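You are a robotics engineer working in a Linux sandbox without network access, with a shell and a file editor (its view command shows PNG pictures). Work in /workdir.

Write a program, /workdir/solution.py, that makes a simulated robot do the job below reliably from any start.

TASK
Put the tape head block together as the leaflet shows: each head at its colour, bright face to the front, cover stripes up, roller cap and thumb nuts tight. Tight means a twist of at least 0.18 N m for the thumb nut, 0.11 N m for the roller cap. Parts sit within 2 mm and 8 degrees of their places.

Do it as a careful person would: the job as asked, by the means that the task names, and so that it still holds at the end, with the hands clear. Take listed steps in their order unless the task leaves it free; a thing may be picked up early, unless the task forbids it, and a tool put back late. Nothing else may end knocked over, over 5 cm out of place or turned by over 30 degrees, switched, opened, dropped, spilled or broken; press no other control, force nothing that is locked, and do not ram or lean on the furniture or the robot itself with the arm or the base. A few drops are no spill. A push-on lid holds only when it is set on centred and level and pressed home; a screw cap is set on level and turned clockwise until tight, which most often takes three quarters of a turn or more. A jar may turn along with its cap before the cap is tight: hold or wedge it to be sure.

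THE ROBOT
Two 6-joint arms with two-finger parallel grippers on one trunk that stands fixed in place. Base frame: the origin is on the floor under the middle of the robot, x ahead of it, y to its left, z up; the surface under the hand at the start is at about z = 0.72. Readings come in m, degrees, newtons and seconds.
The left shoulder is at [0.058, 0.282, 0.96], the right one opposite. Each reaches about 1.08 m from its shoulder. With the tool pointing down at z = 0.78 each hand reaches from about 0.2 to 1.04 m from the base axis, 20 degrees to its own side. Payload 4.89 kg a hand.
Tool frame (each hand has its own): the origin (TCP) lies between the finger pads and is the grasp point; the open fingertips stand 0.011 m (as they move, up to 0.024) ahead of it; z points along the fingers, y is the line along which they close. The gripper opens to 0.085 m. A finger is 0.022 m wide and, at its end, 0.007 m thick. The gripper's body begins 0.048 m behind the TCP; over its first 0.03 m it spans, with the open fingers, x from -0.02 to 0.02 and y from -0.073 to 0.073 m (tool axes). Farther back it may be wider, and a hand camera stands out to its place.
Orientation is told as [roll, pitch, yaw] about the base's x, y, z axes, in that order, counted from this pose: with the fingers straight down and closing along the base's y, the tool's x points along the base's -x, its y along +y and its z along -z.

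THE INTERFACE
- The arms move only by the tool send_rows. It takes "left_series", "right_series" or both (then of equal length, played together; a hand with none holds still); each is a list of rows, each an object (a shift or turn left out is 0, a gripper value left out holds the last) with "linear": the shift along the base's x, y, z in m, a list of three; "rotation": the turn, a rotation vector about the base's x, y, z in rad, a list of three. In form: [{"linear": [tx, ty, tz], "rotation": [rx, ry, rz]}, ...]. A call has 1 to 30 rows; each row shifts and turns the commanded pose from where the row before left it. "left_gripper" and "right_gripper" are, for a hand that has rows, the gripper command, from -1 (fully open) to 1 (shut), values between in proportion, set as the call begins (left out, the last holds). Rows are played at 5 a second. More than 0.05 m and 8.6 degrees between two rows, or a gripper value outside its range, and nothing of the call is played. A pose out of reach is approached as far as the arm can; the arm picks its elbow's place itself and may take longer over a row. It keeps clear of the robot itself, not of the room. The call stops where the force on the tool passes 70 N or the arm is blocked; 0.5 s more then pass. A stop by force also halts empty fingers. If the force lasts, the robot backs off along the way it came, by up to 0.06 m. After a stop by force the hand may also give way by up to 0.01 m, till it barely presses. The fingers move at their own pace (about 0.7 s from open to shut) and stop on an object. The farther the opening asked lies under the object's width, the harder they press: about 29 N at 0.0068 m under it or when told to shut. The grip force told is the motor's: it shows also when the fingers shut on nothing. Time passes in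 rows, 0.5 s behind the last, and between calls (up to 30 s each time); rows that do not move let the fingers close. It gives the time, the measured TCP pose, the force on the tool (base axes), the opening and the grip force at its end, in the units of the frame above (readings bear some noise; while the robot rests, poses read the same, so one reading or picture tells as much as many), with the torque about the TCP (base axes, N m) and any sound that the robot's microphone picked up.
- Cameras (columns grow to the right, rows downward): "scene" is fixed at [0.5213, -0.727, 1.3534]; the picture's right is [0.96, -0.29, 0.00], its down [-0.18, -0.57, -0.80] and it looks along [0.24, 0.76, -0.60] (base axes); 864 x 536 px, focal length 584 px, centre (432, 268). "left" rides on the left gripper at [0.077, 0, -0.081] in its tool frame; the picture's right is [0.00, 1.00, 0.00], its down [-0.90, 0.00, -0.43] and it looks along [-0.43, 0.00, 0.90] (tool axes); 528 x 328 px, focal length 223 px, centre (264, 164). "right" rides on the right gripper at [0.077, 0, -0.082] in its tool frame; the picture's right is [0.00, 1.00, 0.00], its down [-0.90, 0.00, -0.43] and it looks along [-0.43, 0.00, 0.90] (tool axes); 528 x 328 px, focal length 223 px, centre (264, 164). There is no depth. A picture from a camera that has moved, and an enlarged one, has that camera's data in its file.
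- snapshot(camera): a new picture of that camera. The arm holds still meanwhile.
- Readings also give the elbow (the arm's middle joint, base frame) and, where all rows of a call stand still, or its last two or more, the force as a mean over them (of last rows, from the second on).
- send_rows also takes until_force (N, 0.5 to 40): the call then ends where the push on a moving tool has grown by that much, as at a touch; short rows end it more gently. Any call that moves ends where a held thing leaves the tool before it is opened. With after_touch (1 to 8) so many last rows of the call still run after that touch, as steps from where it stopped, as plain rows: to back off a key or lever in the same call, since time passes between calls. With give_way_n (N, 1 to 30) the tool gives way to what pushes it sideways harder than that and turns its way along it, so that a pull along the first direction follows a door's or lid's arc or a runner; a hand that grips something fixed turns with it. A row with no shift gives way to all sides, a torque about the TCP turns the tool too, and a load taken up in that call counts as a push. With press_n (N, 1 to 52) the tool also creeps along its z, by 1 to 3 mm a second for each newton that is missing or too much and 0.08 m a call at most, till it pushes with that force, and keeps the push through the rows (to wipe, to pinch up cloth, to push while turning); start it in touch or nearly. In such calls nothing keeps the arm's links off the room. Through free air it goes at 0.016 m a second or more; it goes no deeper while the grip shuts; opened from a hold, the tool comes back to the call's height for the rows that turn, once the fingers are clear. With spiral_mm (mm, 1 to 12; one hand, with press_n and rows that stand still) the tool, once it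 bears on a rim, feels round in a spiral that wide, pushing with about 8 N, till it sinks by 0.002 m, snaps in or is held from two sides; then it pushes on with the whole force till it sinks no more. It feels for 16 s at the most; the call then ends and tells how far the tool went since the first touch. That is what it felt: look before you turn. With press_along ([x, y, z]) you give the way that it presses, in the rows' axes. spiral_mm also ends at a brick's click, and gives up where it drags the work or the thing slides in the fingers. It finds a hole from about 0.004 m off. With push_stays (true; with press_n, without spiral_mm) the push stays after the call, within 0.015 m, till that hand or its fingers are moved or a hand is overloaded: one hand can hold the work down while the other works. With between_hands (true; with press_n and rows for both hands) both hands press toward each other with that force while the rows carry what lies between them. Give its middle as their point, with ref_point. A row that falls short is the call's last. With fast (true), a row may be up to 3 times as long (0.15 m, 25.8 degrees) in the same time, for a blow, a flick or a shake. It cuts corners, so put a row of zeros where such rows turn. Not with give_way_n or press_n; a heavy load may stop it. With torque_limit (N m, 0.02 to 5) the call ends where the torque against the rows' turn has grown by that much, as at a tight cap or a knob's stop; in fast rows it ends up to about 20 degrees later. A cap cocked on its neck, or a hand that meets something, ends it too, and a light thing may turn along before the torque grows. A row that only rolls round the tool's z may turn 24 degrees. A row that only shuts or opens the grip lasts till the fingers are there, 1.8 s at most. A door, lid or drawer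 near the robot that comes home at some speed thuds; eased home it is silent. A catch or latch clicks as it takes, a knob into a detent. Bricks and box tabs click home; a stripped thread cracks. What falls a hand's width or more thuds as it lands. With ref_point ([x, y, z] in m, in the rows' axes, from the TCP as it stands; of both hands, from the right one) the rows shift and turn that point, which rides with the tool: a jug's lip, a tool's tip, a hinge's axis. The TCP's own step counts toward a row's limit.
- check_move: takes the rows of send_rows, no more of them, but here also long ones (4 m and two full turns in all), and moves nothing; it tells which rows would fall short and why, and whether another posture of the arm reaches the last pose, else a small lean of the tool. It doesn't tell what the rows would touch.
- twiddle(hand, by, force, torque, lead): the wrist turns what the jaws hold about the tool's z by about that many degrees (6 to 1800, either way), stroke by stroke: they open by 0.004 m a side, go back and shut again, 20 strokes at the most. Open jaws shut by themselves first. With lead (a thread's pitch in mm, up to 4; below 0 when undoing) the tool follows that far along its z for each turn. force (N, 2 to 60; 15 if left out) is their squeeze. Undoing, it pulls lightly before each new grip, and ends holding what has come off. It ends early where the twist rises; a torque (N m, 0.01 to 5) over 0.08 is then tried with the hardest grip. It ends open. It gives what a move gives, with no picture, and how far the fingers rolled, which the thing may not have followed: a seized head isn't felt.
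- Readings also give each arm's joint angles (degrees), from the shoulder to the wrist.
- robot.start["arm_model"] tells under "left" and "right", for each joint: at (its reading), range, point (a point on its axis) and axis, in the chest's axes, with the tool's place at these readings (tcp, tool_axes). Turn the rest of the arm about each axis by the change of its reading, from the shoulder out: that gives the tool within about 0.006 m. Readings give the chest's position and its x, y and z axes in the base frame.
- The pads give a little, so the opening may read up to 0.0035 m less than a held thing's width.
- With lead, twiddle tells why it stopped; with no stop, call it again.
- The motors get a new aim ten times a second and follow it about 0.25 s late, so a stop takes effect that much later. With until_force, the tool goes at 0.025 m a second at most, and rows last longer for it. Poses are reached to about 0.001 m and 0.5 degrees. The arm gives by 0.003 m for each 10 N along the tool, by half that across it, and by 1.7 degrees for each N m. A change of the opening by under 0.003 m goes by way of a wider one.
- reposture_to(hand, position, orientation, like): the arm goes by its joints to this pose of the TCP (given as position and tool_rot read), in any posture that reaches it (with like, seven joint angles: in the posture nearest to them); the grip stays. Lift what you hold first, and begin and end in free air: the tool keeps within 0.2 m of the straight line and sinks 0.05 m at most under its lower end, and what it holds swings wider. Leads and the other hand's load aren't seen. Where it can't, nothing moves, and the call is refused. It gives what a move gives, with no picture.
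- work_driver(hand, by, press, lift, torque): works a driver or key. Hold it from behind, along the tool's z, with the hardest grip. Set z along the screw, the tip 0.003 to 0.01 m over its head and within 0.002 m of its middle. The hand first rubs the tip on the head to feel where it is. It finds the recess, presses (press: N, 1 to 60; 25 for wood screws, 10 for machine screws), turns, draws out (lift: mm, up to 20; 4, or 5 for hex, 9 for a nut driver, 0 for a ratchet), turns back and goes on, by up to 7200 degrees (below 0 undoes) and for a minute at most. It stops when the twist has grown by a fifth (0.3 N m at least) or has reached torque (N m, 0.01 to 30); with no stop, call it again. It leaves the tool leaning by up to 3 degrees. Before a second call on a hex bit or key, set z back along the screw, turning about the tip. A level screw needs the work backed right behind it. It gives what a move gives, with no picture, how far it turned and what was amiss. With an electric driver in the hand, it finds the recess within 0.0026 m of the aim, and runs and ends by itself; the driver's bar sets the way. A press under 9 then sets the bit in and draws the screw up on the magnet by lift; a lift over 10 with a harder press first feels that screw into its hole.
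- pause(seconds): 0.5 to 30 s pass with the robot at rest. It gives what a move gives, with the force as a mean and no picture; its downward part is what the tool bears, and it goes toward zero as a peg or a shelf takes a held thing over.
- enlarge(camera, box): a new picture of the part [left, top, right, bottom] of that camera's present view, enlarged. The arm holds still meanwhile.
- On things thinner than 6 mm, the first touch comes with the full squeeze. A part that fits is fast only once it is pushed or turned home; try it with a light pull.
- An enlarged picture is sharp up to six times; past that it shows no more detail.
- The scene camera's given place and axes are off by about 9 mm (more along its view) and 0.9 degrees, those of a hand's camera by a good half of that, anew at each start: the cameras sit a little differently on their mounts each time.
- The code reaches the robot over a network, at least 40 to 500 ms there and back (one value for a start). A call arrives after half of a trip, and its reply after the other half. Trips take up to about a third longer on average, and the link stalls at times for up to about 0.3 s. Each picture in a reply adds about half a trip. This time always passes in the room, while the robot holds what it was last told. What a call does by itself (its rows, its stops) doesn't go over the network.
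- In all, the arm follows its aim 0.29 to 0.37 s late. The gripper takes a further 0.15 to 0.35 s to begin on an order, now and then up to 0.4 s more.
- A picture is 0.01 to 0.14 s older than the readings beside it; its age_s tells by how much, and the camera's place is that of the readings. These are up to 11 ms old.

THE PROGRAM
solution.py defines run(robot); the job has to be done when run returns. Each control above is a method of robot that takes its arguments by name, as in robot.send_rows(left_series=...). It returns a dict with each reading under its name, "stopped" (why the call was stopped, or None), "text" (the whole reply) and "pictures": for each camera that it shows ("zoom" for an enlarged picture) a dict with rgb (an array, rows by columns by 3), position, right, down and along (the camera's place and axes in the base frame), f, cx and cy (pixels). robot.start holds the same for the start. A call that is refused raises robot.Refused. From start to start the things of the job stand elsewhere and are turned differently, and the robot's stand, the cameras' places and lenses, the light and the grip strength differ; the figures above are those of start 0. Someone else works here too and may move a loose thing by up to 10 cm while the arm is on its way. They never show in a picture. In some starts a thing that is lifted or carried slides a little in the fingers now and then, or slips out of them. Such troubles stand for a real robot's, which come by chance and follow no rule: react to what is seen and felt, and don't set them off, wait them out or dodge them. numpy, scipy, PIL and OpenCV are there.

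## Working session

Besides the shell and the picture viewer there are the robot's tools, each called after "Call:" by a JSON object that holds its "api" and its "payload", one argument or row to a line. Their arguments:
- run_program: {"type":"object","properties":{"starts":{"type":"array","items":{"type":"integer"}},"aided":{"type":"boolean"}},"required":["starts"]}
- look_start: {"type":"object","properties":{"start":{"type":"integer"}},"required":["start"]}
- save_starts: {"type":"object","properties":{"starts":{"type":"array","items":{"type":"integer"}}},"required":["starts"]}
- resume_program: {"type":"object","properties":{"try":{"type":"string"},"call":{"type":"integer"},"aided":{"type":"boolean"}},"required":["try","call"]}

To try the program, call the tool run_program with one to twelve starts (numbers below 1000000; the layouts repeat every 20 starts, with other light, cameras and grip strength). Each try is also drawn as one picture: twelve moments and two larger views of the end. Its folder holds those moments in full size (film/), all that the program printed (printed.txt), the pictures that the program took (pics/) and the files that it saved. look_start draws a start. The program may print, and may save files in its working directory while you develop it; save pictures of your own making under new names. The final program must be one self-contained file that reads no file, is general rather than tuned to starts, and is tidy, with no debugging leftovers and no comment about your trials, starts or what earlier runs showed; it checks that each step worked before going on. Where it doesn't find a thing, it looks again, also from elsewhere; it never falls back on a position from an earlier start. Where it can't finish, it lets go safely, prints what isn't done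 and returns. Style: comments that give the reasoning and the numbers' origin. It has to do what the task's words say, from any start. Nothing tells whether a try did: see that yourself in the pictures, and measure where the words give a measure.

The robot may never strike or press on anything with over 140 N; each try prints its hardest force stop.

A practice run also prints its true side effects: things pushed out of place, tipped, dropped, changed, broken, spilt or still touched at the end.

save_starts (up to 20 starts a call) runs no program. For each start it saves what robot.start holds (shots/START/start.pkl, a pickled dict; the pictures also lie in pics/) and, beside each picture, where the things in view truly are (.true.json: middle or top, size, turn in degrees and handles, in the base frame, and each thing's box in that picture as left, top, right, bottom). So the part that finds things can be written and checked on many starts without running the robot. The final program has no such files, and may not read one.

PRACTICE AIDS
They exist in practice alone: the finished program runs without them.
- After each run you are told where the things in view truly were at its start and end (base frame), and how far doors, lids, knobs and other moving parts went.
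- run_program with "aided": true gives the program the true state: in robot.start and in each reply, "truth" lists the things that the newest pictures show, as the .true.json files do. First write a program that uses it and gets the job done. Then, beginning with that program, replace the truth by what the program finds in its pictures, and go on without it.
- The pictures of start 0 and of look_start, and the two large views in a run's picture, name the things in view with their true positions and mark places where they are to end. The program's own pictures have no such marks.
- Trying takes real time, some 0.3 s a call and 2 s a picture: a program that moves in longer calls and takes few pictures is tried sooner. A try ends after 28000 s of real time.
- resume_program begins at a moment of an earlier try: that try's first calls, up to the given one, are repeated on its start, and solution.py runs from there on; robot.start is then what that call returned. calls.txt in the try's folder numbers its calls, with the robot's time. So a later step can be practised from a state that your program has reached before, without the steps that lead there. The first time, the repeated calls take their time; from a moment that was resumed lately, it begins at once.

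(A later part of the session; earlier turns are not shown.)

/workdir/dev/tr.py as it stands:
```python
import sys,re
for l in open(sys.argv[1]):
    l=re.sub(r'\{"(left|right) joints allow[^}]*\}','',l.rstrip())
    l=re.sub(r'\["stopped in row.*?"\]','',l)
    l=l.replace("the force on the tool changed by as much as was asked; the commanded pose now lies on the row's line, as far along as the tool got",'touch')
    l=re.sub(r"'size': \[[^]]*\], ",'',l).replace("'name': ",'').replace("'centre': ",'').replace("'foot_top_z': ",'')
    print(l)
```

View /workdir/runs/008_start17/film.png

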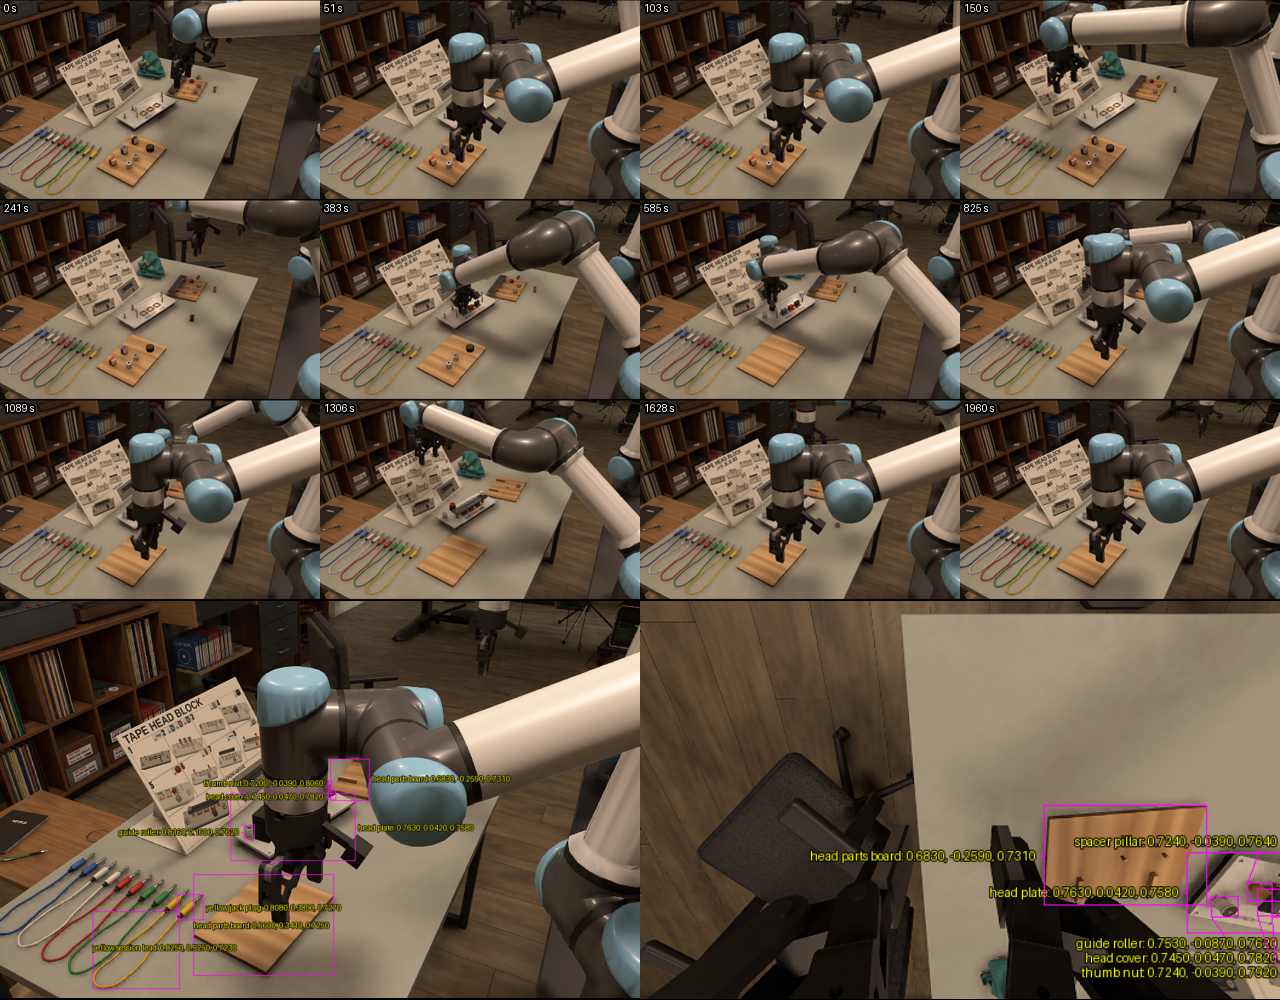

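```bash
cd /workdir && python3 dev/tr.py runs/008_start17/trace.txt > /tmp/t17.txt; n=$(grep -n "head cover: in place" /tmp/t17.txt | cut -d: -f1); sed -n "$n,$((n+52))p" /tmp/t17.txt | cut -c1-420; grep -h twiddle runs/008_*/trace.txt | cut -c1-600
```

```text
===== head cover: in place
  > holds False thumb nut d[-104.45 -186.97  -55.  ] q0.89
#471  R 14r [-116.5 -341.3 -228.7] {'right_gripper': 0.153} -> [ 620.  -227.4  796.9] [0.3, 0.0, 0.4] F [0.27, -0.14, -0.31] M [-0.02, -0.01, 0.01] w 36.5/0 t 940.0  cpu 1.7   
#472 PIC 177 right [178.0, 121.0, 354.0, 231.0]
  > near [0.56 2.72 0.  ] yaw 0.1 q0.81
#473  R 3r [1.3 4.2 4.4]  -> [ 621.3 -223.2  801.1] [-0.2, -0.3, 0.0] F [-0.09, -0.03, 0.16] M [0.01, 0.02, -0.03] w 36.5/0 t 941.9    
#474  R 1r [  0.    0.  -44.8] {'until_force': 5} -> [ 620.8 -221.7  756.4] [-0.2, -0.3, 0.0] F [0.6, 0.2, -0.6] M [-0.01, -0.03, -0.07] w 36.5/0 t 944.5    
  > feel 5 False 0.1
#475  R 1r [0 0 0] {'right_gripper': 1.0} -> [ 620.8 -221.7  756.2] [-0.2, -0.3, 0.0] F [0.17, 0.01, 0.03] M [0.03, 0.03, 0.01] w 25.2/21 t 946.1    
#476 PIC 178 right [176.0, 156.0, 352.0, 265.0]
  > in_fingers [-0.42  0.65 19.2 ] q0.85
#477  R 1r [ 0.  0. 12.] {'until_force': 10} -> [ 621.  -222.4  768.4] [-0.2, -0.3, 0.0] F [1.3, -1.1, -1.1] M [0.02, -0.04, 0.02] w 25.2/21 t 947.7    
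  > feel 10 False 0.2
#478  R 12r [121.7 248.8 107. ]  -> [742.1  27.  875.2] [0.3, -0.3, 0.4] F [-0.05, 0.63, -0.16] M [0.01, -0.01, -0.02] w 25.2/21 t 950.9    
#479 PIC 179 right [149.0, 12.0, 443.0, 194.0]
  > measure_plate plate [763.5  42.2 748. ] yaw 76.0  q1.00
#480  R 6r [-18.5 -66.  -30. ]  -> [724.7 -39.  845.2] [15.1, 0.1, 0.4] F [0.13, -0.35, -0.45] M [-0.02, 0.0, 0.02] w 25.2/21 t 953.2    
#481 PIC 180 right [177.0, 157.0, 353.0, 266.0]
  > in_fingers [-0.75  0.77 19.2 ] q0.92
#482  R 3r [ -0.5  -0.9 -22.8]  -> [723.9 -40.8 822.6] [15.1, -0.2, 0.5] F [0.07, 0.17, -0.4] M [-0.01, -0.03, 0.04] w 25.2/21 t 954.9    
#483  R 3r [0.3 1.  4.6]  -> [724.2 -39.4 827.4] [15.1, 0.2, -0.1] F [-0.04, 0.07, -0.11] M [0.03, 0.0, 0.0] w 25.2/20 t 956.3    
#484  R 1r [  0.    0.  -13.2] {'until_force': 4} -> [724.3 -39.5 817. ] [15.1, 0.2, -0.2] F [0.3, 1.0, 1.1] M [0.01, -0.01, -0.04] w 25.2/21 t 957.8  STOP stopped in row 1 (right hand): touch  
  > feel 4 True 2.8
#485  R 5r [0 0 0] {'press_n': 6, 'press_along': [0, 0, -1]} -> [724.2 -39.5 817. ] [15.1, 0.2, -0.2] F [-1.01, -0.51, 5.12] M [-0.03, 0.05, 0.0] w 25.2/21 t 959.6    
#486 twiddle R  {'by': 1800, 'torque': 0.252, 'lead': 1.0} -> [725.3 -39.6 814.3] [-134.5, -0.8, -0.7] F [-0.05, 0.08, 0.26] M [0.01, 0.01, -0.03] w 38.3/0 t 1025.8   ['fingers rolled: 1050.0', 'strokes: 7'] {'fingers rolled': 1050.0, 'strokes': 7}
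#487 twiddle R  {'by': 1800, 'torque': 0.252, 'lead': 1.0} -> [725.4 -39.5 813.5] [-134.1, -0.3, -0.8] F [0.26, -0.22, 0.02] M [-0.03, -0.03, -0.02] w 38.3/0 t 1089.4   ['fingers rolled: 900.0', 'strokes: 6'] {'fingers rolled': 900.0, 'strokes': 6}
#488 twiddle R  {'by': 1800, 'torque': 0.252, 'lead': 1.0} -> [724.5 -39.9 813.3] [-133.0, 0.5, -0.8] F [-0.03, -0.07, 0.05] M [0.0, -0.01, 0.0] w 38.3/0 t 1158.8   ['fingers rolled: 900.0', 'strokes: 6'] {'fingers rolled': 900.0, 'strokes': 6}
#489 twiddle R  {'by': 1800, 'torque': 0.252, 'lead': 1.0} -> [724.7 -39.7 813. ] [107.1, -1.0, 0.4] F [-0.08, 0.06, -0.01] M [0.0, 0.0, -0.02] w 38.3/0 t 1241.0   ['fingers rolled: 721.0', 'strokes: 8'] {'fingers rolled': 721.0, 'strokes': 8}
#490  R 18r [ 30.  -99.1 217. ]  -> [ 754.4 -139.3 1030.7] [0.1, -0.1, 0.1] F [0.11, -0.21, -0.03] M [0.01, -0.04, 0.01] w 38.3/0 t 1245.4    
#491 PIC 181 right [288.0, 65.0, 384.0, 125.0]
#492  R 9r [ -8.2 194.3   0. ]  -> [ 745.5   55.7 1029.9] [0.1, -1.7, 0.2] F [0.21, 0.37, 0.33] M [-0.03, 0.01, 0.02] w 38.3/0 t 1248.3    
#493 PIC 182 right [147.0, 67.0, 243.0, 127.0]
  > identify thumb nut at [725. -39. 792.] -> thumb nut [724.5 -38.9 790.8] yaw -0.1 tilt 0 q0.83
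  > holds True thumb nut d[-0.23 -0.06 -1.18] q0.83
  > holds True thumb nut d[-0.23 -0.06 -1.18] q0.83
#494  R 9r [ -22.   -94.4 -174.8] {'right_gripper': 0.153} -> [723.9 -38.7 855.1] [15.0, -0.2, 0.3] F [0.04, -0.12, -0.44] M [-0.01, -0.01, 0.03] w 36.4/0 t 1251.8  cpu 0.7   
#495 PIC 183 right [175.0, 119.0, 351.0, 228.0]
  > near [-0.35  0.32  0.  ] yaw -0.0 q0.91
#496  R 1r [  0.    0.  -44.9] {'until_force': 5} -> [724.1 -38.5 810.6] [15.0, -0.2, 0.3] F [-0.2, -0.3, 0.6] M [-0.02, 0.01, -0.03] w 36.4/0 t 1254.8    
  > feel 5 False 0.4
#497  R 1r [0 0 0] {'right_gripper': 1.0} -> [724.5 -39.5 810.1] [15.0, -0.2, 0.2] F [0.2, -1.49, 0.27] M [-0.11, -0.06, 0.0] w 24.9/21 t 1256.2    
#498 PIC 184 right [176.0, 156.0, 352.0, 265.0]
  > in_fingers [-0.78  0.77 19.28] q0.88
#499  R 1r [ 0.  0. 12.] {'until_force': 10} -> [723.5 -39.3 810.4] [15.0, -0.1, 0.2] F [-3.4, -0.2, -0.4] M [-0.03, 0.03, -0.07] w 24.9/21 t 1257.7  STOP stopped in row 1 (right hand): touch  
  > feel 10 True -11.7
#500  R 1r [0 0 0] {'right_gripper': 0.153} -> [724.5 -38.7 810.4] [15.0, -0.1, 0.2] F [-0.9, -0.33, -0.49] M [0.01, 0.03, -0.01] w 36.0/0 t 1259.1    
===== thumb nut: the part does not come up
#501  R 9r [-19.    0.6 219.6]  -> [ 704.8  -39.  1029.1] [0.2, 0.2, 0.0] F [-0.23, -0.09, 0.35] M [-0.03, 0.0, -0.04] w 36.0/0 t 1261.8    
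#502  R 1r [0 0 0] {'right_gripper': -1.0} -> [ 704.9  -39.  1029. ] [0.2, 0.2, 0.0] F [0.15, -0.05, 0.02] M [-0.05, 0.01, 0.02] w 85.1/0 t 1263.4    
#503 PIC 185 right [91.0, 15.0, 234.0, 104.0]
#504 PIC 186 right [193.0, 15.0, 336.0, 104.0]
#505 PIC 187 right [295.0, 16.0, 437.0, 105.0]  cpu 0.6
#506 PIC 188 right [102.0, 78.0, 245.0, 167.0]
#254 twiddle R  {'by': 1800, 'torque': 0.154, 'lead': 1.0} -> [670.1 -53.2 798.7] [-134.6, 0.8, -0.1] F [-0.03, -0.07, -0.06] M [0.01, 0.03, -0.02] w 38.5/0 t 496.4   ['fingers rolled: 1050.0', 'strokes: 7'] {'fingers rolled': 1050.0, 'strokes': 7}
#255 twiddle R  {'by': 1800, 'torque': 0.154, 'lead': 1.0} -> [670.4 -53.2 798.7] [16.0, -0.5, 0.5] F [0.02, 0.01, 0.09] M [-0.01, -0.03, -0.01] w 38.5/0 t 542.7  STOP the twist at the wrist rose to the torque asked for ['fingers rolled: 381.0', 'strokes: 5', 'stopped: the twist at the wrist rose to the torque asked for'] {'fingers rolled': 381.0, 'strokes': 5}
#333 twiddle R  {'by': 1800, 'torque': 0.252, 'lead': 1.0} -> [734.4  90.7 812.3] [-119.3, 1.0, -0.1] F [-0.1, 0.1, -0.6] M [-0.02, -0.01, 0.0] w 38.0/0 t 743.2   ['fingers rolled: 1050.0', 'strokes: 7'] {'fingers rolled': 1050.0, 'strokes': 7}
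#334 twiddle R  {'by': 1800, 'torque': 0.252, 'lead': 1.0} -> [734.5  91.1 809.9] [-119.0, 1.4, 0.6] F [0.1, 0.01, 0.05] M [0.01, 0.0, 0.01] w 38.0/0 t 808.4   ['fingers rolled: 900.0', 'strokes: 6'] {'fingers rolled': 900.0, 'strokes': 6}
#335 twiddle R  {'by': 1800, 'torque': 0.252, 'lead': 1.0} -> [734.7  91.5 809.1] [48.1, -1.0, -0.4] F [0.33, -0.13, -0.07] M [-0.01, 0.02, -0.02] w 37.9/0 t 844.9  STOP the twist at the wrist rose to the torque asked for ['fingers rolled: 226.0', 'strokes: 4', 'stopped: the twist at the wrist rose to the torque asked for'] {'fingers rolled': 226.0, 'strokes': 4}
#356 twiddle R  {'by': 1800, 'torque': 0.252, 'lead': 1.0} -> [729.7 -85.1 814.7] [-134.9, -0.1, 0.8] F [-0.3, 0.06, -0.08] M [-0.01, 0.0, 0.0] w 38.0/0 t 947.7   ['fingers rolled: 1050.0', 'strokes: 7'] {'fingers rolled': 1050.0, 'strokes': 7}
#357 twiddle R  {'by': 1800, 'torque': 0.252, 'lead': 1.0} -> [730.  -84.7 810.9] [-134.9, -0.3, 0.1] F [-0.07, -0.15, -0.25] M [0.01, 0.0, 0.0] w 38.0/0 t 1012.2   ['fingers rolled: 900.0', 'strokes: 6'] {'fingers rolled': 900.0, 'strokes': 6}
#358 twiddle R  {'by': 1800, 'torque': 0.252, 'lead': 1.0} -> [729.9 -84.6 810.9] [-10.3, 0.2, -0.2] F [-0.12, 0.09, 0.05] M [0.02, 0.01, 0.0] w 37.2/0 t 1051.0  STOP the twist at the wrist rose to the torque asked for ['fingers rolled: 285.0', 'strokes: 4', 'stopped: the twist at the wrist rose to the torque asked for'] {'fingers rolled': 285.0, 'strokes': 4}
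#382 twiddle R  {'by': 1800, 'torque': 0.154, 'lead': 1.0} -> [717.4 -80.8 800.8] [-135.0, -0.8, 0.2] F [0.27, 0.09, -0.8] M [-0.02, 0.01, 0.0] w 38.1/0 t 652.8   ['fingers rolled: 1050.0', 'strokes: 7'] {'fingers rolled': 1050.0, 'strokes': 7}
#383 twiddle R  {'by': 1800, 'torque': 0.154, 'lead': 1.0} -> [717.5 -80.5 799.4] [20.0, 0.3, -0.6] F [-0.18, 0.08, 0.14] M [-0.01, 0.0, -0.04] w 38.1/0 t 698.5  STOP the twist at the wrist rose to the torque asked for ['fingers rolled: 384.0', 'strokes: 5', 'stopped: the twist at the wrist rose to the torque asked for'] {'fingers rolled': 384.0, 'strokes': 5}
#679 twiddle R  {'by': 1800, 'torque': 0.252, 'lead': 1.0} -> [739.4  76.  815.2] [-119.8, -0.1, 0.8] F [0.29, 0.26, 0.06] M [0.0, -0.02, 0.01] w 38.4/0 t 1264.6   ['fingers rolled: 1050.0', 'strokes: 7'] {'fingers rolled': 1050.0, 'strokes': 7}
#680 twiddle R  {'by': 1800, 'torque': 0.252, 'lead': 1.0} -> [739.8  75.8 812.5] [-119.6, -0.1, -0.1] F [-0.01, -0.27, -0.25] M [0.01, 0.0, 0.0] w 38.0/0 t 1327.7   ['fingers rolled: 900.0', 'strokes: 6'] {'fingers rolled': 900.0, 'strokes': 6}
#681 twiddle R  {'by': 1800, 'torque': 0.252, 'lead': 1.0} -> [740.2  76.  812.3] [-0.8, 0.2, -0.1] F [-0.17, 0.1, 0.02] M [0.01, 0.0, 0.02] w 38.0/0 t 1363.0  STOP the twist at the wrist rose to the torque asked for ['fingers rolled: 210.0', 'strokes: 4', 'stopped: the twist at the wrist rose to the torque asked for'] {'fingers rolled': 210.0, 'strokes': 4}
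#700 twiddle R  {'by': 1800, 'torque': 0.252, 'lead': 1.0} -> [784.2 -94.7 811.8] [-135.4, -0.7, -0.7] F [0.04, 0.02, 0.0] M [0.03, -0.01, -0.02] w 37.9/0 t 1460.0   ['fingers rolled: 1050.0', 'strokes: 7'] {'fingers rolled': 1050.0, 'strokes': 7}
#701 twiddle R  {'by': 1800, 'torque': 0.252, 'lead': 1.0} -> [784.4 -94.4 809.6] [-135.8, -0.3, -0.8] F [0.25, 0.07, -0.03] M [0.02, -0.02, -0.02] w 37.8/0 t 1522.5   ['fingers rolled: 900.0', 'strokes: 6'] {'fingers rolled': 900.0, 'strokes': 6}
#702 twiddle R  {'by': 1800, 'torque': 0.252, 'lead': 1.0} -> [783.6 -95.  809.2] [48.9, 0.8, 0.5] F [-0.4, 0.12, -0.04] M [-0.01, 0.01, 0.01] w 37.8/0 t 1558.0  STOP the twist at the wrist rose to the torque asked for ['fingers rolled: 229.0', 'strokes: 4', 'stopped: the twist at the wrist rose to the torque asked for'] {'fingers rolled': 229.0, 'strokes': 4}
#349 twiddle L  {'by': 1800, 'torque': 0.154, 'lead': 1.0} -> [819.7  87.2 799.1] [-164.5, -0.2, -0.1] F [-0.12, -0.02, 0.08] M [0.02, 0.0, 0.01] w 38.3/0 t 657.4   ['fingers rolled: 1050.0', 'strokes: 7'] {'fingers rolled': 1050.0, 'strokes': 7}
#350 twiddle L  {'by': 1800, 'torque': 0.154, 'lead': 1.0} -> [820.2  87.2 798.1] [-23.5, 0.4, -0.7] F [-0.03, 0.11, 0.34] M [0.03, 0.04, -0.01] w 38.3/0 t 704.1  STOP the twist at the wrist rose to the torque asked for ['fingers rolled: 381.0', 'strokes: 5', 'stopped: the twist at the wrist rose to the torque asked for'] {'fingers rolled': 381.0, 'strokes': 5}
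#486 twiddle R  {'by': 1800, 'torque': 0.252, 'lead': 1.0} -> [725.3 -39.6 814.3] [-134.5, -0.8, -0.7] F [-0.05, 0.08, 0.26] M [0.01, 0.01, -0.03] w 38.3/0 t 1025.8   ['fingers rolled: 1050.0', 'strokes: 7'] {'fingers rolled': 1050.0, 'strokes': 7}
#487 twiddle R  {'by': 1800, 'torque': 0.252, 'lead': 1.0} -> [725.4 -39.5 813.5] [-134.1, -0.3, -0.8] F [0.26, -0.22, 0.02] M [-0.03, -0.03, -0.02] w 38.3/0 t 1089.4   ['fingers rolled: 900.0', 'strokes: 6'] {'fingers rolled': 900.0, 'strokes': 6}
#488 twiddle R  {'by': 1800, 'torque': 0.252, 'lead': 1.0} -> [724.5 -39.9 813.3] [-133.0, 0.5, -0.8] F [-0.03, -0.07, 0.05] M [0.0, -0.01, 0.0] w 38.3/0 t 1158.8   ['fingers rolled: 900.0', 'strokes: 6'] {'fingers rolled': 900.0, 'strokes': 6}
#489 twiddle R  {'by': 1800, 'torque': 0.252, 'lead': 1.0} -> [724.7 -39.7 813. ] [107.1, -1.0, 0.4] F [-0.08, 0.06, -0.01] M [0.0, 0.0, -0.02] w 38.3/0 t 1241.0   ['fingers rolled: 721.0', 'strokes: 8'] {'fingers rolled': 721.0, 'strokes': 8}
#272 twiddle L  {'by': 1800, 'torque': 0.154, 'lead': 1.0} -> [819.9  81.5 798.4] [-165.4, -0.2, 0.1] F [-0.06, 0.0, -0.08] M [0.01, 0.03, 0.01] w 38.0/0 t 579.1   ['fingers rolled: 1050.0', 'strokes: 7'] {'fingers rolled': 1050.0, 'strokes': 7}
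#273 twiddle L  {'by': 1800, 'torque': 0.154, 'lead': 1.0} -> [821.4  81.8 798.4] [-16.4, -0.4, -0.6] F [-0.05, 0.19, 0.01] M [0.02, 0.0, 0.0] w 38.0/0 t 625.2  STOP the twist at the wrist rose to the torque asked for ['fingers rolled: 382.0', 'strokes: 5', 'stopped: the twist at the wrist rose to the torque asked for'] {'fingers rolled': 382.0, 'strokes': 5}
#481 twiddle R  {'by': 1800, 'torque': 0.252, 'lead': 1.0} -> [664.5 103.6 815.5] [-119.5, 0.2, -0.7] F [0.18, -0.3, -0.06] M [0.0, 0.01, 0.02] w 37.8/0 t 1077.6   ['fingers rolled: 1050.0', 'strokes: 7'] {'fingers rolled': 1050.0, 'strokes': 7}
#482 twiddle R  {'by': 1800, 'torque': 0.252, 'lead': 1.0} -> [663.9 103.7 813.5] [-119.4, 0.0, 0.2] F [-0.06, 0.03, -0.05] M [0.02, 0.01, 0.04] w 37.8/0 t 1141.6   ['fingers rolled: 900.0', 'strokes: 6'] {'fingers rolled': 900.0, 'strokes': 6}
#483 twiddle R  {'by': 1800, 'torque': 0.252, 'lead': 1.0} -> [663.5 102.9 812.9] [54.5, -0.3, 0.2] F [0.03, -0.07, 0.07] M [-0.05, 0.02, 0.02] w 37.8/0 t 1178.2  STOP the twist at the wrist rose to the torque asked for ['fingers rolled: 228.0', 'strokes: 4', 'stopped: the twist at the wrist rose to the torque asked for'] {'fingers rolled': 228.0, 'strokes': 4}
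#520 twiddle L  {'by': 1800, 'torque': 0.252, 'lead': 1.0} -> [834.3 148.  812.8] [-165.9, 0.3, -0.3] F [0.05, 0.06, -0.29] M [0.0, -0.01, 0.0] w 37.7/0 t 1320.5   ['fingers rolled: 1050.0', 'strokes: 7'] {'fingers rolled': 1050.0, 'strokes': 7}
#521 twiddle L  {'by': 1800, 'torque': 0.252, 'lead': 1.0} -> [833.6 148.1 809.8] [-166.0, 0.3, 0.5] F [-0.02, 0.04, -0.19] M [0.0, 0.01, -0.01] w 37.7/0 t 1383.6   ['fingers rolled: 900.0', 'strokes: 6'] {'fingers rolled': 900.0, 'strokes': 6}
#522 twiddle L  {'by': 1800, 'torque': 0.252, 'lead': 1.0} -> [834.  148.2 809.1] [-35.2, -0.7, 0.0] F [-0.26, -0.13, 0.08] M [-0.01, -0.03, 0.05] w 37.7/0 t 1419.4  STOP the twist at the wrist rose to the torque asked for ['fingers rolled: 202.0', 'strokes: 4', 'stopped: the twist at the wrist rose to the torque asked for'] {'fingers rolled': 202.0, 'strokes': 4}
```

```bash
cd /workdir && show(){ f=$1; n=$(grep -n "$2" $f | sed -n "${5:-1}p" | cut -d: -f1); sed -n "$((n-$3)),$((n+$4))p" $f | cut -c1-380; echo ------; }; show /tmp/t17.txt "erase head: the part stays" 22 8; show /tmp/t17.txt "playback head: the part has shifted" 12 0; show /tmp/t17.txt "guide roller: the part has slipped" 6 0;  show /tmp/t17.txt "head cover: the part has slipped" 9 0; show /tmp/t17.txt "head cover: the part has slipped" 9 0 2;  show /tmp/t17.txt "thumb nut: the part has slipped" 6 0
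```

```text
#122  L 15r [ -35.6 -169.7 -220.4] {'left_gripper': 0.247} -> [695.6 269.2 809.6] [85.7, 0.3, 0.0] F [0.31, -0.07, -0.62] M [-0.02, 0.01, 0.0] w 31.5/0 t 203.1    
#123 PIC 70 left [178.0, 116.0, 354.0, 225.0]
  > near [0.24 0.13 0.  ] yaw -0.9 q0.97
#124  L 3r [-1.4 -0.9 -0. ]  -> [694.  268.1 809.9] [84.9, -0.3, -0.1] F [0.14, 0.2, -0.04] M [0.02, 0.0, 0.03] w 31.5/0 t 204.8    
#125  L 2r [  0.    0.  -45.3] {'until_force': 5} -> [694.2 268.4 764.3] [84.9, -0.3, 0.0] F [0.5, 0.1, 0.4] M [-0.05, -0.01, 0.03] w 31.5/0 t 207.4    
  > feel 5 False -0.3
#126  L 1r [0 0 0] {'left_gripper': 1.0} -> [694.3 268.4 764.3] [84.9, -0.3, -0.1] F [0.1, -0.05, -0.24] M [0.02, -0.02, -0.01] w 21.7/21 t 209.0    
#127 PIC 71 left [176.0, 153.0, 352.0, 263.0]
  > in_fingers [-0.11  0.65 21.2 ] q0.88
#128  L 1r [ 0.  0. 12.] {'until_force': 10} -> [693.8 268.5 775.9] [84.9, -0.3, 0.0] F [0.0, 0.3, 0.1] M [0.02, 0.0, -0.01] w 21.7/21 t 210.6    
  > feel 10 False -0.4
#129  L 16r [  51.4 -180.2  103.8]  -> [746.   87.8 879.5] [-0.2, -0.1, 0.1] F [-0.08, -0.27, -0.4] M [-0.01, 0.01, 0.0] w 21.7/21 t 214.7    
#130 PIC 72 left [84.0, 8.0, 377.0, 190.0]
  > measure_plate plate [764.   41.7 748. ] yaw 76.0  q1.00
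#131  L 18r [ -8.4 -85.4 -30. ]  -> [738.2   2.3 850.7] [-104.2, 0.0, 0.0] F [0.12, 0.21, -0.28] M [0.02, 0.07, 0.03] w 21.7/21 t 219.3    
#132 PIC 73 left [177.0, 154.0, 353.0, 263.0]
  > in_fingers [-0.41  0.56 21.2 ] q0.55
#133  L 4r [ -0.4   0.5 -56.7]  -> [736.8   2.7 793.6] [-104.2, 0.0, 0.0] F [0.41, -0.03, -0.44] M [0.04, 0.0, 0.03] w 21.7/21 t 221.2    
#134  L 3r [-1.8 -0.7 -0.3]  -> [735.4   2.  793.6] [-104.2, 0.0, 0.0] F [0.2, -0.04, -0.37] M [0.0, -0.02, -0.01] w 21.7/21 t 222.7    
#135  L 1r [  0.    0.  -14.3] {'until_force': 4} -> [735.5   1.7 791.6] [-104.2, -0.1, 0.0] F [-0.1, -2.3, 1.7] M [-0.06, 0.06, 0.01] w 21.7/21 t 223.8  STOP stopped in row 1 (left hand): touch  
  > feel 4 True 12.3
#136  L 5r [0 0 0] {'press_n': 10, 'press_along': [0, 0, -1], 'spiral_mm': 3} -> [735.8   0.4 785.8] [-104.2, 0.1, 0.1] F [-1.64, 0.48, 6.77] M [-0.01, -0.01, 0.0] w 21.7/21 t 228.8  STOP stopped in row 5 (left hand): it sank and bears again, or is held from two sides; the commanded pose is now the measured one ['the left tool went since the first touch: [-0.0002, -0.0018, -0.0
===== erase head: the part stays 4 mm above its seat
#137  L 11r [-185.8   -0.4   18.8]  -> [549.9  -0.  804.2] [-79.4, 0.1, -0.1] F [0.16, 0.06, -0.56] M [-0.02, -0.01, 0.01] w 21.7/20 t 232.4  cpu 0.6   
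#138  L 2r [  0.    0.  -61.6] {'until_force': 3} -> [550.1  -0.1 757.9] [-79.4, 0.1, -0.1] F [-0.2, -0.7, 1.8] M [-0.01, -0.01, 0.0] w 21.7/21 t 235.5  STOP stopped in row 2 (left hand): touch  
  > feel 3 True 15.3
#139  L 1r [0 0 0] {'left_gripper': 0.247} -> [550.   -0.1 757.9] [-79.4, 0.1, -0.1] F [0.08, 0.16, 0.3] M [0.01, -0.03, -0.01] w 31.4/0 t 236.9    
#140  L 16r [ 29.9 -99.9 272.1]  -> [ 580.2 -100.  1029.6] [0.2, 0.1, 0.1] F [-0.11, 0.0, 0.14] M [-0.05, -0.03, -0.02] w 31.4/0 t 240.9    
#141 PIC 74 left [277.0, 60.0, 373.0, 120.0]
#142  L 9r [  0. 200.   0.]  -> [ 579.3   98.7 1029.8] [0.2, 0.1, 0.1] F [-0.03, 0.69, -0.02] M [-0.01, -0.01, 0.05] w 31.4/0 t 243.8    
#143 PIC 75 left [155.0, 61.0, 251.0, 120.0]
------
  > feel 5 False -0.4
#190  L 1r [0 0 0] {'left_gripper': 1.0} -> [699.8 338.4 764.5] [85.2, 0.1, 0.0] F [0.21, -0.01, 0.12] M [0.04, -0.02, -0.01] w 21.6/22 t 330.3    
#191 PIC 89 left [176.0, 153.0, 352.0, 263.0]
  > in_fingers [ 0.28  0.61 21.4 ] q0.83
#192  L 1r [ 0.  0. 12.] {'until_force': 10} -> [699.8 338.2 776.4] [85.2, 0.1, 0.0] F [0.1, -0.3, -0.1] M [0.02, 0.0, 0.0] w 21.6/20 t 331.9    
  > feel 10 False -0.1
#193  L 16r [  42.8 -251.3   97.7]  -> [742.7  87.7 873.7] [0.0, -0.2, 0.2] F [0.14, -0.35, -0.54] M [0.0, 0.02, 0.0] w 21.6/20 t 335.9    
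#194 PIC 90 left [83.0, 12.0, 376.0, 195.0]
  > measure_plate plate [763.9  41.5 748. ] yaw 76.0  q1.00
#195  L 18r [ 13.8   3.7 -30. ]  -> [757.8  91.9 844.5] [-104.0, -0.1, -0.1] F [0.08, -0.04, -0.58] M [0.0, 0.01, 0.01] w 21.6/21 t 340.5    
#196 PIC 91 left [177.0, 153.0, 353.0, 263.0]
  > in_fingers [ 2.47  0.46 21.4 ] q0.77
===== playback head: the part has shifted in the fingers
------
#254  L 1r [0 0 0] {'left_gripper': 1.0} -> [645.  392.4 757.6] [14.9, -0.1, 0.1] F [0.19, 0.19, 0.17] M [0.0, 0.0, -0.01] w 20.3/21 t 437.8    
#255 PIC 107 left [176.0, 160.0, 352.0, 269.0]
  > in_fingers [-0.72  0.33 16.6 ] q0.77
#256  L 1r [ 0.  0. 12.] {'until_force': 10} -> [645.8 392.9 768.4] [14.9, -0.1, 0.1] F [0.9, -0.4, 0.6] M [-0.03, -0.03, -0.01] w 20.3/21 t 439.3    
  > feel 10 False -1.2
#257  L 13r [  99.1 -306.3  106.9]  -> [725.9 146.7 868.7] [2.5, 0.2, 0.2] F [0.2, 0.9, -0.1] M [-0.13, -0.05, -0.01] w 0.1/17 t 442.0  STOP stopped in row 11 (left hand): the held thing left the tool; the commanded pose is now the measured one ['stopped in row 11 (left hand): the held thing left the tool; the commanded pose is now the measured one'] 
===== guide roller: the part has slipped out of the fingers
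------
#425  R 3r [ 0.6 -0.9  6.7]  -> [ 737.2 -256.5  806. ] [-85.2, 0.2, 0.1] F [-0.13, 0.02, 0.28] M [0.01, -0.01, 0.02] w 51.8/0 t 844.5    
#426  R 2r [  0.    0.  -45.2] {'until_force': 5} -> [ 738.3 -257.2  761.5] [-85.2, 0.2, 0.1] F [0.0, -0.5, 0.5] M [0.0, -0.01, 0.04] w 51.5/0 t 847.1    
  > feel 5 False 0.7
#427  R 1r [0 0 0] {'right_gripper': 1.0} -> [ 738.3 -257.2  761.4] [-85.2, 0.2, 0.1] F [-0.03, 0.0, -0.07] M [-0.02, -0.04, -0.01] w 41.9/21 t 849.4    
#428 PIC 162 right [0.0, 0.0, 528.0, 328.0]
  > in_fingers [ 0.57  0.44 17.4 ] q0.67
#429  R 1r [ 0.  0. 12.] {'until_force': 10} -> [ 738.3 -257.3  773.8] [-85.2, 0.2, 0.1] F [-0.2, -0.2, -0.8] M [0.0, 0.0, 0.0] w 41.9/20 t 851.0    
  > feel 10 False 0.4
#430  R 16r [  5.9 204.9 100.8]  -> [ 740.7 -123.   863.6] [-29.8, 0.1, -0.2] F [0.3, -0.5, 0.7] M [-0.06, -0.01, -0.03] w 0.0/17 t 853.8  STOP stopped in row 11 (right hand): the held thing left the tool; the commanded pose is now the measured one ['stopped in row 11 (right hand): the held thing left the tool; the commanded pose is now the measured one'] 
===== head cover: the part has slipped out of the fingers
------
  > near [0.01 0.16 0.  ] yaw 0.0 q0.90
#440  R 2r [  0.    0.  -45.8] {'until_force': 5} -> [ 741.5 -199.   760.8] [-57.5, 0.0, -0.2] F [-0.5, 0.2, -0.1] M [0.01, -0.04, -0.03] w 52.1/0 t 876.4    
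  > feel 5 False 0.0
#441  R 1r [0 0 0] {'right_gripper': 1.0} -> [ 741.5 -199.2  763.7] [-57.7, 0.1, -0.4] F [-0.96, -1.05, 4.13] M [-0.06, 0.22, -0.06] w 41.7/21 t 878.5    
#442 PIC 167 right [0.0, 0.0, 528.0, 328.0]
  > in_fingers [-1.7   0.28 19.69] q0.60
#443  R 1r [ 0.  0. 12.] {'until_force': 10} -> [ 741.3 -199.4  772.4] [-57.7, 0.0, -0.2] F [-0.1, -0.9, 0.4] M [-0.01, 0.03, 0.0] w 31.8/0 t 880.0    
  > feel 10 False -3.3
#444  R 13r [  1.9 145.1 108.1]  -> [ 741.5 -199.8  775.6] [-57.8, 0.0, -0.2] F [0.8, 0.3, 0.2] M [0.03, 0.0, 0.0] w 0.2/17 t 881.0  STOP stopped in row 2 (right hand): the held thing left the tool; the commanded pose is now the measured one ['stopped in row 2 (right hand): the held thing left the tool; the commanded pose is now the measured one'] 
===== head cover: the part has slipped out of the fingers
------
#676  R 1r [0 0 0] {'right_gripper': 1.0} -> [549.2   0.5 745.9] [29.8, 0.2, -0.2] F [0.05, -0.07, 0.04] M [-0.03, 0.0, 0.04] w 24.7/21 t 1621.4    
#677 PIC 265 right [176.0, 155.0, 352.0, 264.0]
  > in_fingers [ 0.36  0.61 18.9 ] q0.74
#678  R 1r [ 0.  0. 12.] {'until_force': 10} -> [548.9   0.7 758.2] [29.8, 0.2, -0.2] F [1.0, -0.3, -0.4] M [0.04, 0.03, -0.03] w 24.7/21 t 1623.0    
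  > feel 10 False 0.3
#679  R 11r [193.8  26.6 121.1]  -> [702.3  19.8 873.3] [6.1, 0.3, -0.2] F [0.0, -0.6, -0.8] M [0.02, 0.02, 0.0] w 0.0/17 t 1625.4  STOP stopped in row 9 (right hand): the held thing left the tool; the commanded pose is now the measured one ['stopped in row 9 (right hand): the held thing left the tool; the commanded pose is now the measured one'] 
===== thumb nut: the part has slipped out of the fingers
------
```

```bash
cd /workdir && python3 dev/tr.py runs/008_start16/trace.txt > /tmp/t16.txt; python3 dev/tr.py runs/008_start3/trace.txt > /tmp/t3.txt; python3 dev/tr.py runs/008_start1/trace.txt > /tmp/t1.txt; cat > dev/ctx.sh <<'E'
#!/bin/bash
# ctx.sh RUN pattern before after [nth]
python3 /workdir/dev/tr.py /workdir/runs/$1/trace.txt > /tmp/ctx.txt
n=$(grep -n "$2" /tmp/ctx.txt | sed -n "${5:-1}p" | cut -d: -f1); sed -n "$((n-$3)),$((n+$4))p" /tmp/ctx.txt | sed -E 's/ M \[[^]]*\]//; s/  +/ /g' | cut -c1-${W:-300}; echo ------
E
chmod +x dev/ctx.sh; dev/ctx.sh 008_start3 "fingers met" 10 32; n=$(grep -n "roller cap: in place" /tmp/t16.txt | cut -d: -f1); tail -n +$n /tmp/t16.txt | grep -E "^=====|^  > (holds|identify|near|scan)" | cut -c1-200 | head -70
```

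```text
 > holds True roller cap d[-0.24 -0.12 0.26] q0.90
===== roller cap: in place and tight
 > holds False spacer pillar d[ 54.48 -470.06 -36.07] q0.61
#278 L 16r [-371.1 338.9 -30. ] -> [480.5 518.7 998.8] [-0.1, 0.1, 0.1] F [-0.6, 0.73, 0.07] w 37.8/0 t 636.5 cpu 0.7 
#279 R 13r [ 239. 153.1 -210.2] {'right_gripper': 0.388} -> [ 720.4 -364.9 785.6] [0.2, 0.0, -0.2] F [0.54, -0.29, -0.49] w 26.1/0 t 640.5 
#280 PIC 108 right [173.0, 121.0, 349.0, 230.0]
 > near [-0.41 -0.25 0. ] yaw -1.0 q0.50
#281 R 3r [-2. -2.4 4.2] -> [ 718.5 -367.9 790.7] [-0.8, 0.0, -0.2] F [-0.42, 0.44, 0.02] w 26.1/0 t 642.5 
#282 R 2r [ 0. 0. -45.9] {'until_force': 5} -> [ 718.2 -367.6 753.5] [-0.8, 0.0, -0.1] F [0.4, -0.9, 1.1] w 26.1/0 t 645.2 STOP stopped in row 2 (right hand): touch 
 > feel 5 True 8.7
===== spacer pillar: the fingers met something on the way down
#283 R 11r [-20. 0. 276.5] -> [ 696.2 -368.1 1030.2] [-0.3, 0.1, 0.3] F [-0.45, 0.06, 0.88] w 26.1/0 t 648.3 
#284 R 1r [0 0 0] {'right_gripper': -1.0} -> [ 696.2 -368.1 1030.1] [-0.3, 0.1, 0.3] F [-0.04, -0.08, -0.27] w 84.9/0 t 650.0 
#285 PIC 109 right [90.0, 17.0, 233.0, 106.0]
#286 PIC 110 right [192.0, 17.0, 334.0, 105.0] cpu 0.7
#287 PIC 111 right [293.0, 16.0, 435.0, 105.0]
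#288 PIC 112 right [102.0, 80.0, 244.0, 169.0]
#289 PIC 113 right [192.0, 80.0, 335.0, 168.0] cpu 0.7
#290 PIC 114 right [282.0, 79.0, 425.0, 168.0]
#291 PIC 115 right [111.0, 131.0, 254.0, 219.0]
#292 PIC 116 right [192.0, 130.0, 335.0, 219.0]
#293 PIC 117 right [273.0, 130.0, 416.0, 218.0] cpu 0.9
 > scan spacer pillar 846,-359 q0.76 | spacer pillar 846,-349 q0.66 | spacer pillar 594,-573 q0.65 | spacer pillar 845,-349 q0.65 | spacer pillar 812,-302 q0.57 | spacer pillar 767,-582 q0.56 | spacer pillar 709,-358 q0.55 | spacer pillar 819,-301 q0.53 | spacer pillar 776,-596 q0.50 | spacer pillar
#294 R 8r [145.1 -93. 0. ] -> [ 840.4 -463.2 1029.8] [-0.3, 0.0, 0.1] F [0.67, -0.3, 0.28] w 84.9/0 t 661.0 cpu 1.0 
#295 PIC 118 right [281.0, 63.0, 377.0, 122.0]
#296 R 9r [ 0. 200. 0.] -> [ 842.7 -259. 1030.9] [-0.3, 0.0, 0.1] F [0.0, 0.76, 0.08] w 84.9/0 t 664.2 
#297 PIC 119 right [151.0, 62.0, 247.0, 121.0]
 > identify spacer pillar at [ 813. -361. 746.] -> None
#298 R 9r [ 41.8 -187.7 0. ] -> [ 883.8 -448.1 1031.2] [-0.3, 0.0, 0.1] F [-0.09, -0.31, -0.07] w 84.9/0 t 669.1 cpu 1.8 
#299 PIC 120 right [279.0, 61.0, 375.0, 121.0]
#300 R 9r [ -9.8 198. 0. ] -> [ 875. -250.9 1032.2] [-0.3, -1.4, 0.3] F [0.09, 0.16, 0.0] w 84.9/0 t 672.3 
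#301 PIC 121 right [153.0, 63.0, 249.0, 123.0]
 > identify spacer pillar at [ 855. -348. 746.] -> None
#302 R 16r [-252.8 -434.2 0. ] -> [ 620.3 -687.7 1031. ] [-0.1, -0.1, 0.1] F [-0.39, -0.59, 0.29] w 84.9/0 t 679.0 cpu 2.0 
#303 PIC 122 right [281.0, 62.0, 377.0, 122.0]
#304 R 9r [ 0. 200. 0.] -> [ 622.2 -484.7 1030.6] [-0.1, -0.1, 0.1] F [-0.02, 0.63, 0.21] w 84.9/0 t 682.1 
#305 PIC 123 right [152.0, 61.0, 248.0, 121.0]
 > identify spacer pillar at [ 592. -585. 746.] -> None
#306 R 10r [240. 34.8 0. ] -> [ 859.5 -451. 1031. ] [-0.2, -0.1, 0.1] F [0.56, 0.15, 0.25] w 84.9/0 t 687.2 cpu 1.7 
#307 PIC 124 right [280.0, 62.0, 376.0, 122.0]
#308 R 9r [ 0. 200. 0.] -> [ 859.1 -249.7 1028.5] [-0.2, -0.1, 0.1] F [0.09, 0.59, -0.21] w 84.9/0 t 690.4 
#309 PIC 125 right [152.0, 63.0, 248.0, 123.0]
 > identify spacer pillar at [ 833. -350. 746.] -> None
------
===== roller cap: in place and tight
  > holds False spacer pillar d[  50.11 -305.41  -14.07] q0.58
  > near [0.84 0.36 0.  ] yaw -0.0 q0.38
===== spacer pillar: the part is no longer where it was
  > scan spacer pillar 772,-238 q0.62 | spacer pillar 803,-238 q0.59 | spacer pillar 923,-390 q0.57 | spacer pillar 730,-167 q0.56 | spacer pillar 972,-143 q0.56 | spacer pillar 974,-143 q0.56 | space
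  > identify spacer pillar at [ 782. -239.  746.] -> None
  > identify spacer pillar at [ 807. -239.  746.] -> spacer pillar [ 790.1 -229.7  746.8] yaw 87.2 tilt 90 q0.59
  > holds False spacer pillar d[  50.2  -305.44  -14.07] q0.59
  > near [ 2.65 -0.1   0.  ] yaw 1.3 q0.35
===== spacer pillar: the part is no longer where it was
  > scan spacer pillar 721,-163 q0.67 | spacer pillar 773,-238 q0.59 | spacer pillar 803,-238 q0.57 | spacer pillar 971,-143 q0.54 | spacer pillar 925,-182 q0.51 | spacer pillar 1002,-58 q0.51 | space
  > identify spacer pillar at [ 721. -162.  774.] -> None
  > identify spacer pillar at [ 782. -238.  746.] -> spacer pillar [ 790.4 -229.9  746.7] yaw 87.2 tilt 90 q0.60
  > holds False spacer pillar d[  50.45 -305.58  -14.07] q0.60
  > near [2.05 0.32 0.  ] yaw -0.1 q0.38
===== spacer pillar: the part is no longer where it was
  > scan spacer pillar 721,-164 q0.66 | spacer pillar 803,-239 q0.56 | spacer pillar 759,-279 q0.56 | spacer pillar 973,-143 q0.53 | spacer pillar 964,-113 q0.53 | spacer pillar 720,-164 q0.52 | space
  > identify spacer pillar at [ 722. -162.  774.] -> None
  > identify spacer pillar at [ 807. -239.  746.] -> spacer pillar [ 789.8 -229.9  746.2] yaw 87.2 tilt 90 q0.62
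  > holds False spacer pillar d[  49.88 -305.6   -17.81] q0.62
  > near [3.67 0.58 0.  ] yaw -0.1 q0.34
===== spacer pillar: the part is no longer where it was
  > scan spacer pillar 720,-164 q0.62 | spacer pillar 926,-392 q0.55 | spacer pillar 731,-166 q0.53 | spacer pillar 811,-226 q0.51 | spacer pillar 901,-14 q0.50 | spacer pillar 773,-299 q0.49 | spacer
  > identify spacer pillar at [ 721. -162.  774.] -> None
  > identify spacer pillar at [ 928. -393.  746.] -> None
  > identify spacer pillar at [ 730. -168.  774.] -> None
  > identify spacer pillar at [ 787. -227.  746.] -> spacer pillar [ 790.3 -229.7  747.2] yaw 87.2 tilt 90 q0.62
  > holds False spacer pillar d[  50.36 -305.43  -14.07] q0.62
  > near [0.43 0.31 0.  ] yaw -0.1 q0.38
===== spacer pillar: the part is no longer where it was
  > scan spacer pillar 721,-164 q0.64 | spacer pillar 803,-239 q0.56 | spacer pillar 909,-174 q0.56 | spacer pillar 720,-164 q0.54 | spacer pillar 761,-280 q0.54 | spacer pillar 964,-113 q0.51 | space
  > identify spacer pillar at [ 722. -162.  774.] -> None
  > identify spacer pillar at [ 807. -239.  746.] -> spacer pillar [ 790.1 -229.7  746.4] yaw 87.1 tilt 90 q0.63
  > holds False spacer pillar d[  50.21 -305.42  -17.64] q0.63
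  > near [3.15 0.37 0.  ] yaw -0.2 q0.35
===== spacer pillar: the part is no longer where it was
  > scan spacer pillar 902,-176 q0.57 | spacer pillar 726,-152 q0.56 | spacer pillar 924,-390 q0.55 | spacer pillar 803,-239 q0.52 | spacer pillar 801,-58 q0.52 | spacer pillar 811,-225 q0.51 | spacer
  > identify spacer pillar at [ 909. -174.  746.] -> None
  > identify spacer pillar at [ 721. -165.  774.] -> None
  > identify spacer pillar at [ 928. -393.  746.] -> None
  > identify spacer pillar at [ 807. -239.  746.] -> None
  > identify spacer pillar at [801. -58. 774.] -> None
  > identify spacer pillar at [ 787. -227.  746.] -> None
  > identify spacer pillar at [ 721. -159.  774.] -> None
  > identify spacer pillar at [791. -21. 774.] -> None
  > scan spacer pillar 620,-55 q0.90
  > identify spacer pillar at [613. -62. 746.] -> spacer pillar [617.7 -57.3 736.4] yaw 0.1 tilt 0 q1.00
  > holds False spacer pillar d[-122.23 -133.04  -28.  ] q1.00
  > near [-0.15  0.14  0.  ] yaw 0.0 q1.00
  > identify spacer pillar at [740.  76. 764.] -> spacer pillar [739.5  75.6 764.4] yaw 0.0 tilt 0 q0.92
  > holds True spacer pillar d[-0.53 -0.06  0.41] q0.92
  > holds True spacer pillar d[-0.53 -0.06  0.41] q0.92
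===== spacer pillar: in place
  > holds False spacer pillar d[-158.63 -330.97  -36.07] q0.96
  > near [0.17 0.11 0.  ] yaw 0.2 q0.88
  > identify spacer pillar at [550.  30. 728.] -> spacer pillar [550.6  30.2 727.8] yaw 117.5 tilt 90 q0.88
  > holds False spacer pillar d[-233.41  124.93  -36.07] q0.88
  > near [-0.48 -0.1   0.  ] yaw -0.1 q0.91
  > identify spacer pillar at [550.  30. 728.] -> spacer pillar [551.3  28.5 726.9] yaw 57.5 tilt 90 q0.88
  > holds False spacer pillar d[-232.78  123.29  -36.07] q0.88
  > near [0.06 0.67 0.  ] yaw -0.2 q0.87
  > identify spacer pillar at [551.  29. 736.] -> spacer pillar [550.2  28.1 735.8] yaw 0.1 tilt 0 q1.00
  > holds False spacer pillar d[-233.88  122.89  -28.  ] q1.00
  > near [0.18 0.21 0.  ] yaw 7.9 q0.98
  > identify spacer pillar at [785. -95. 764.] -> spacer pillar [784.5 -94.  764.3] yaw 0.1 tilt 0 q0.83
  > holds True spacer pillar d[-0.09  0.54  0.3 ] q0.83
  > holds True spacer pillar d[-0.09  0.54  0.3 ] q0.83
===== spacer pillar: in place
  > holds False head cover d[  27.48 -315.77  -38.  ] q0.86
  > near [ 0.5  -0.43  0.  ] yaw -0.1 q0.89
```

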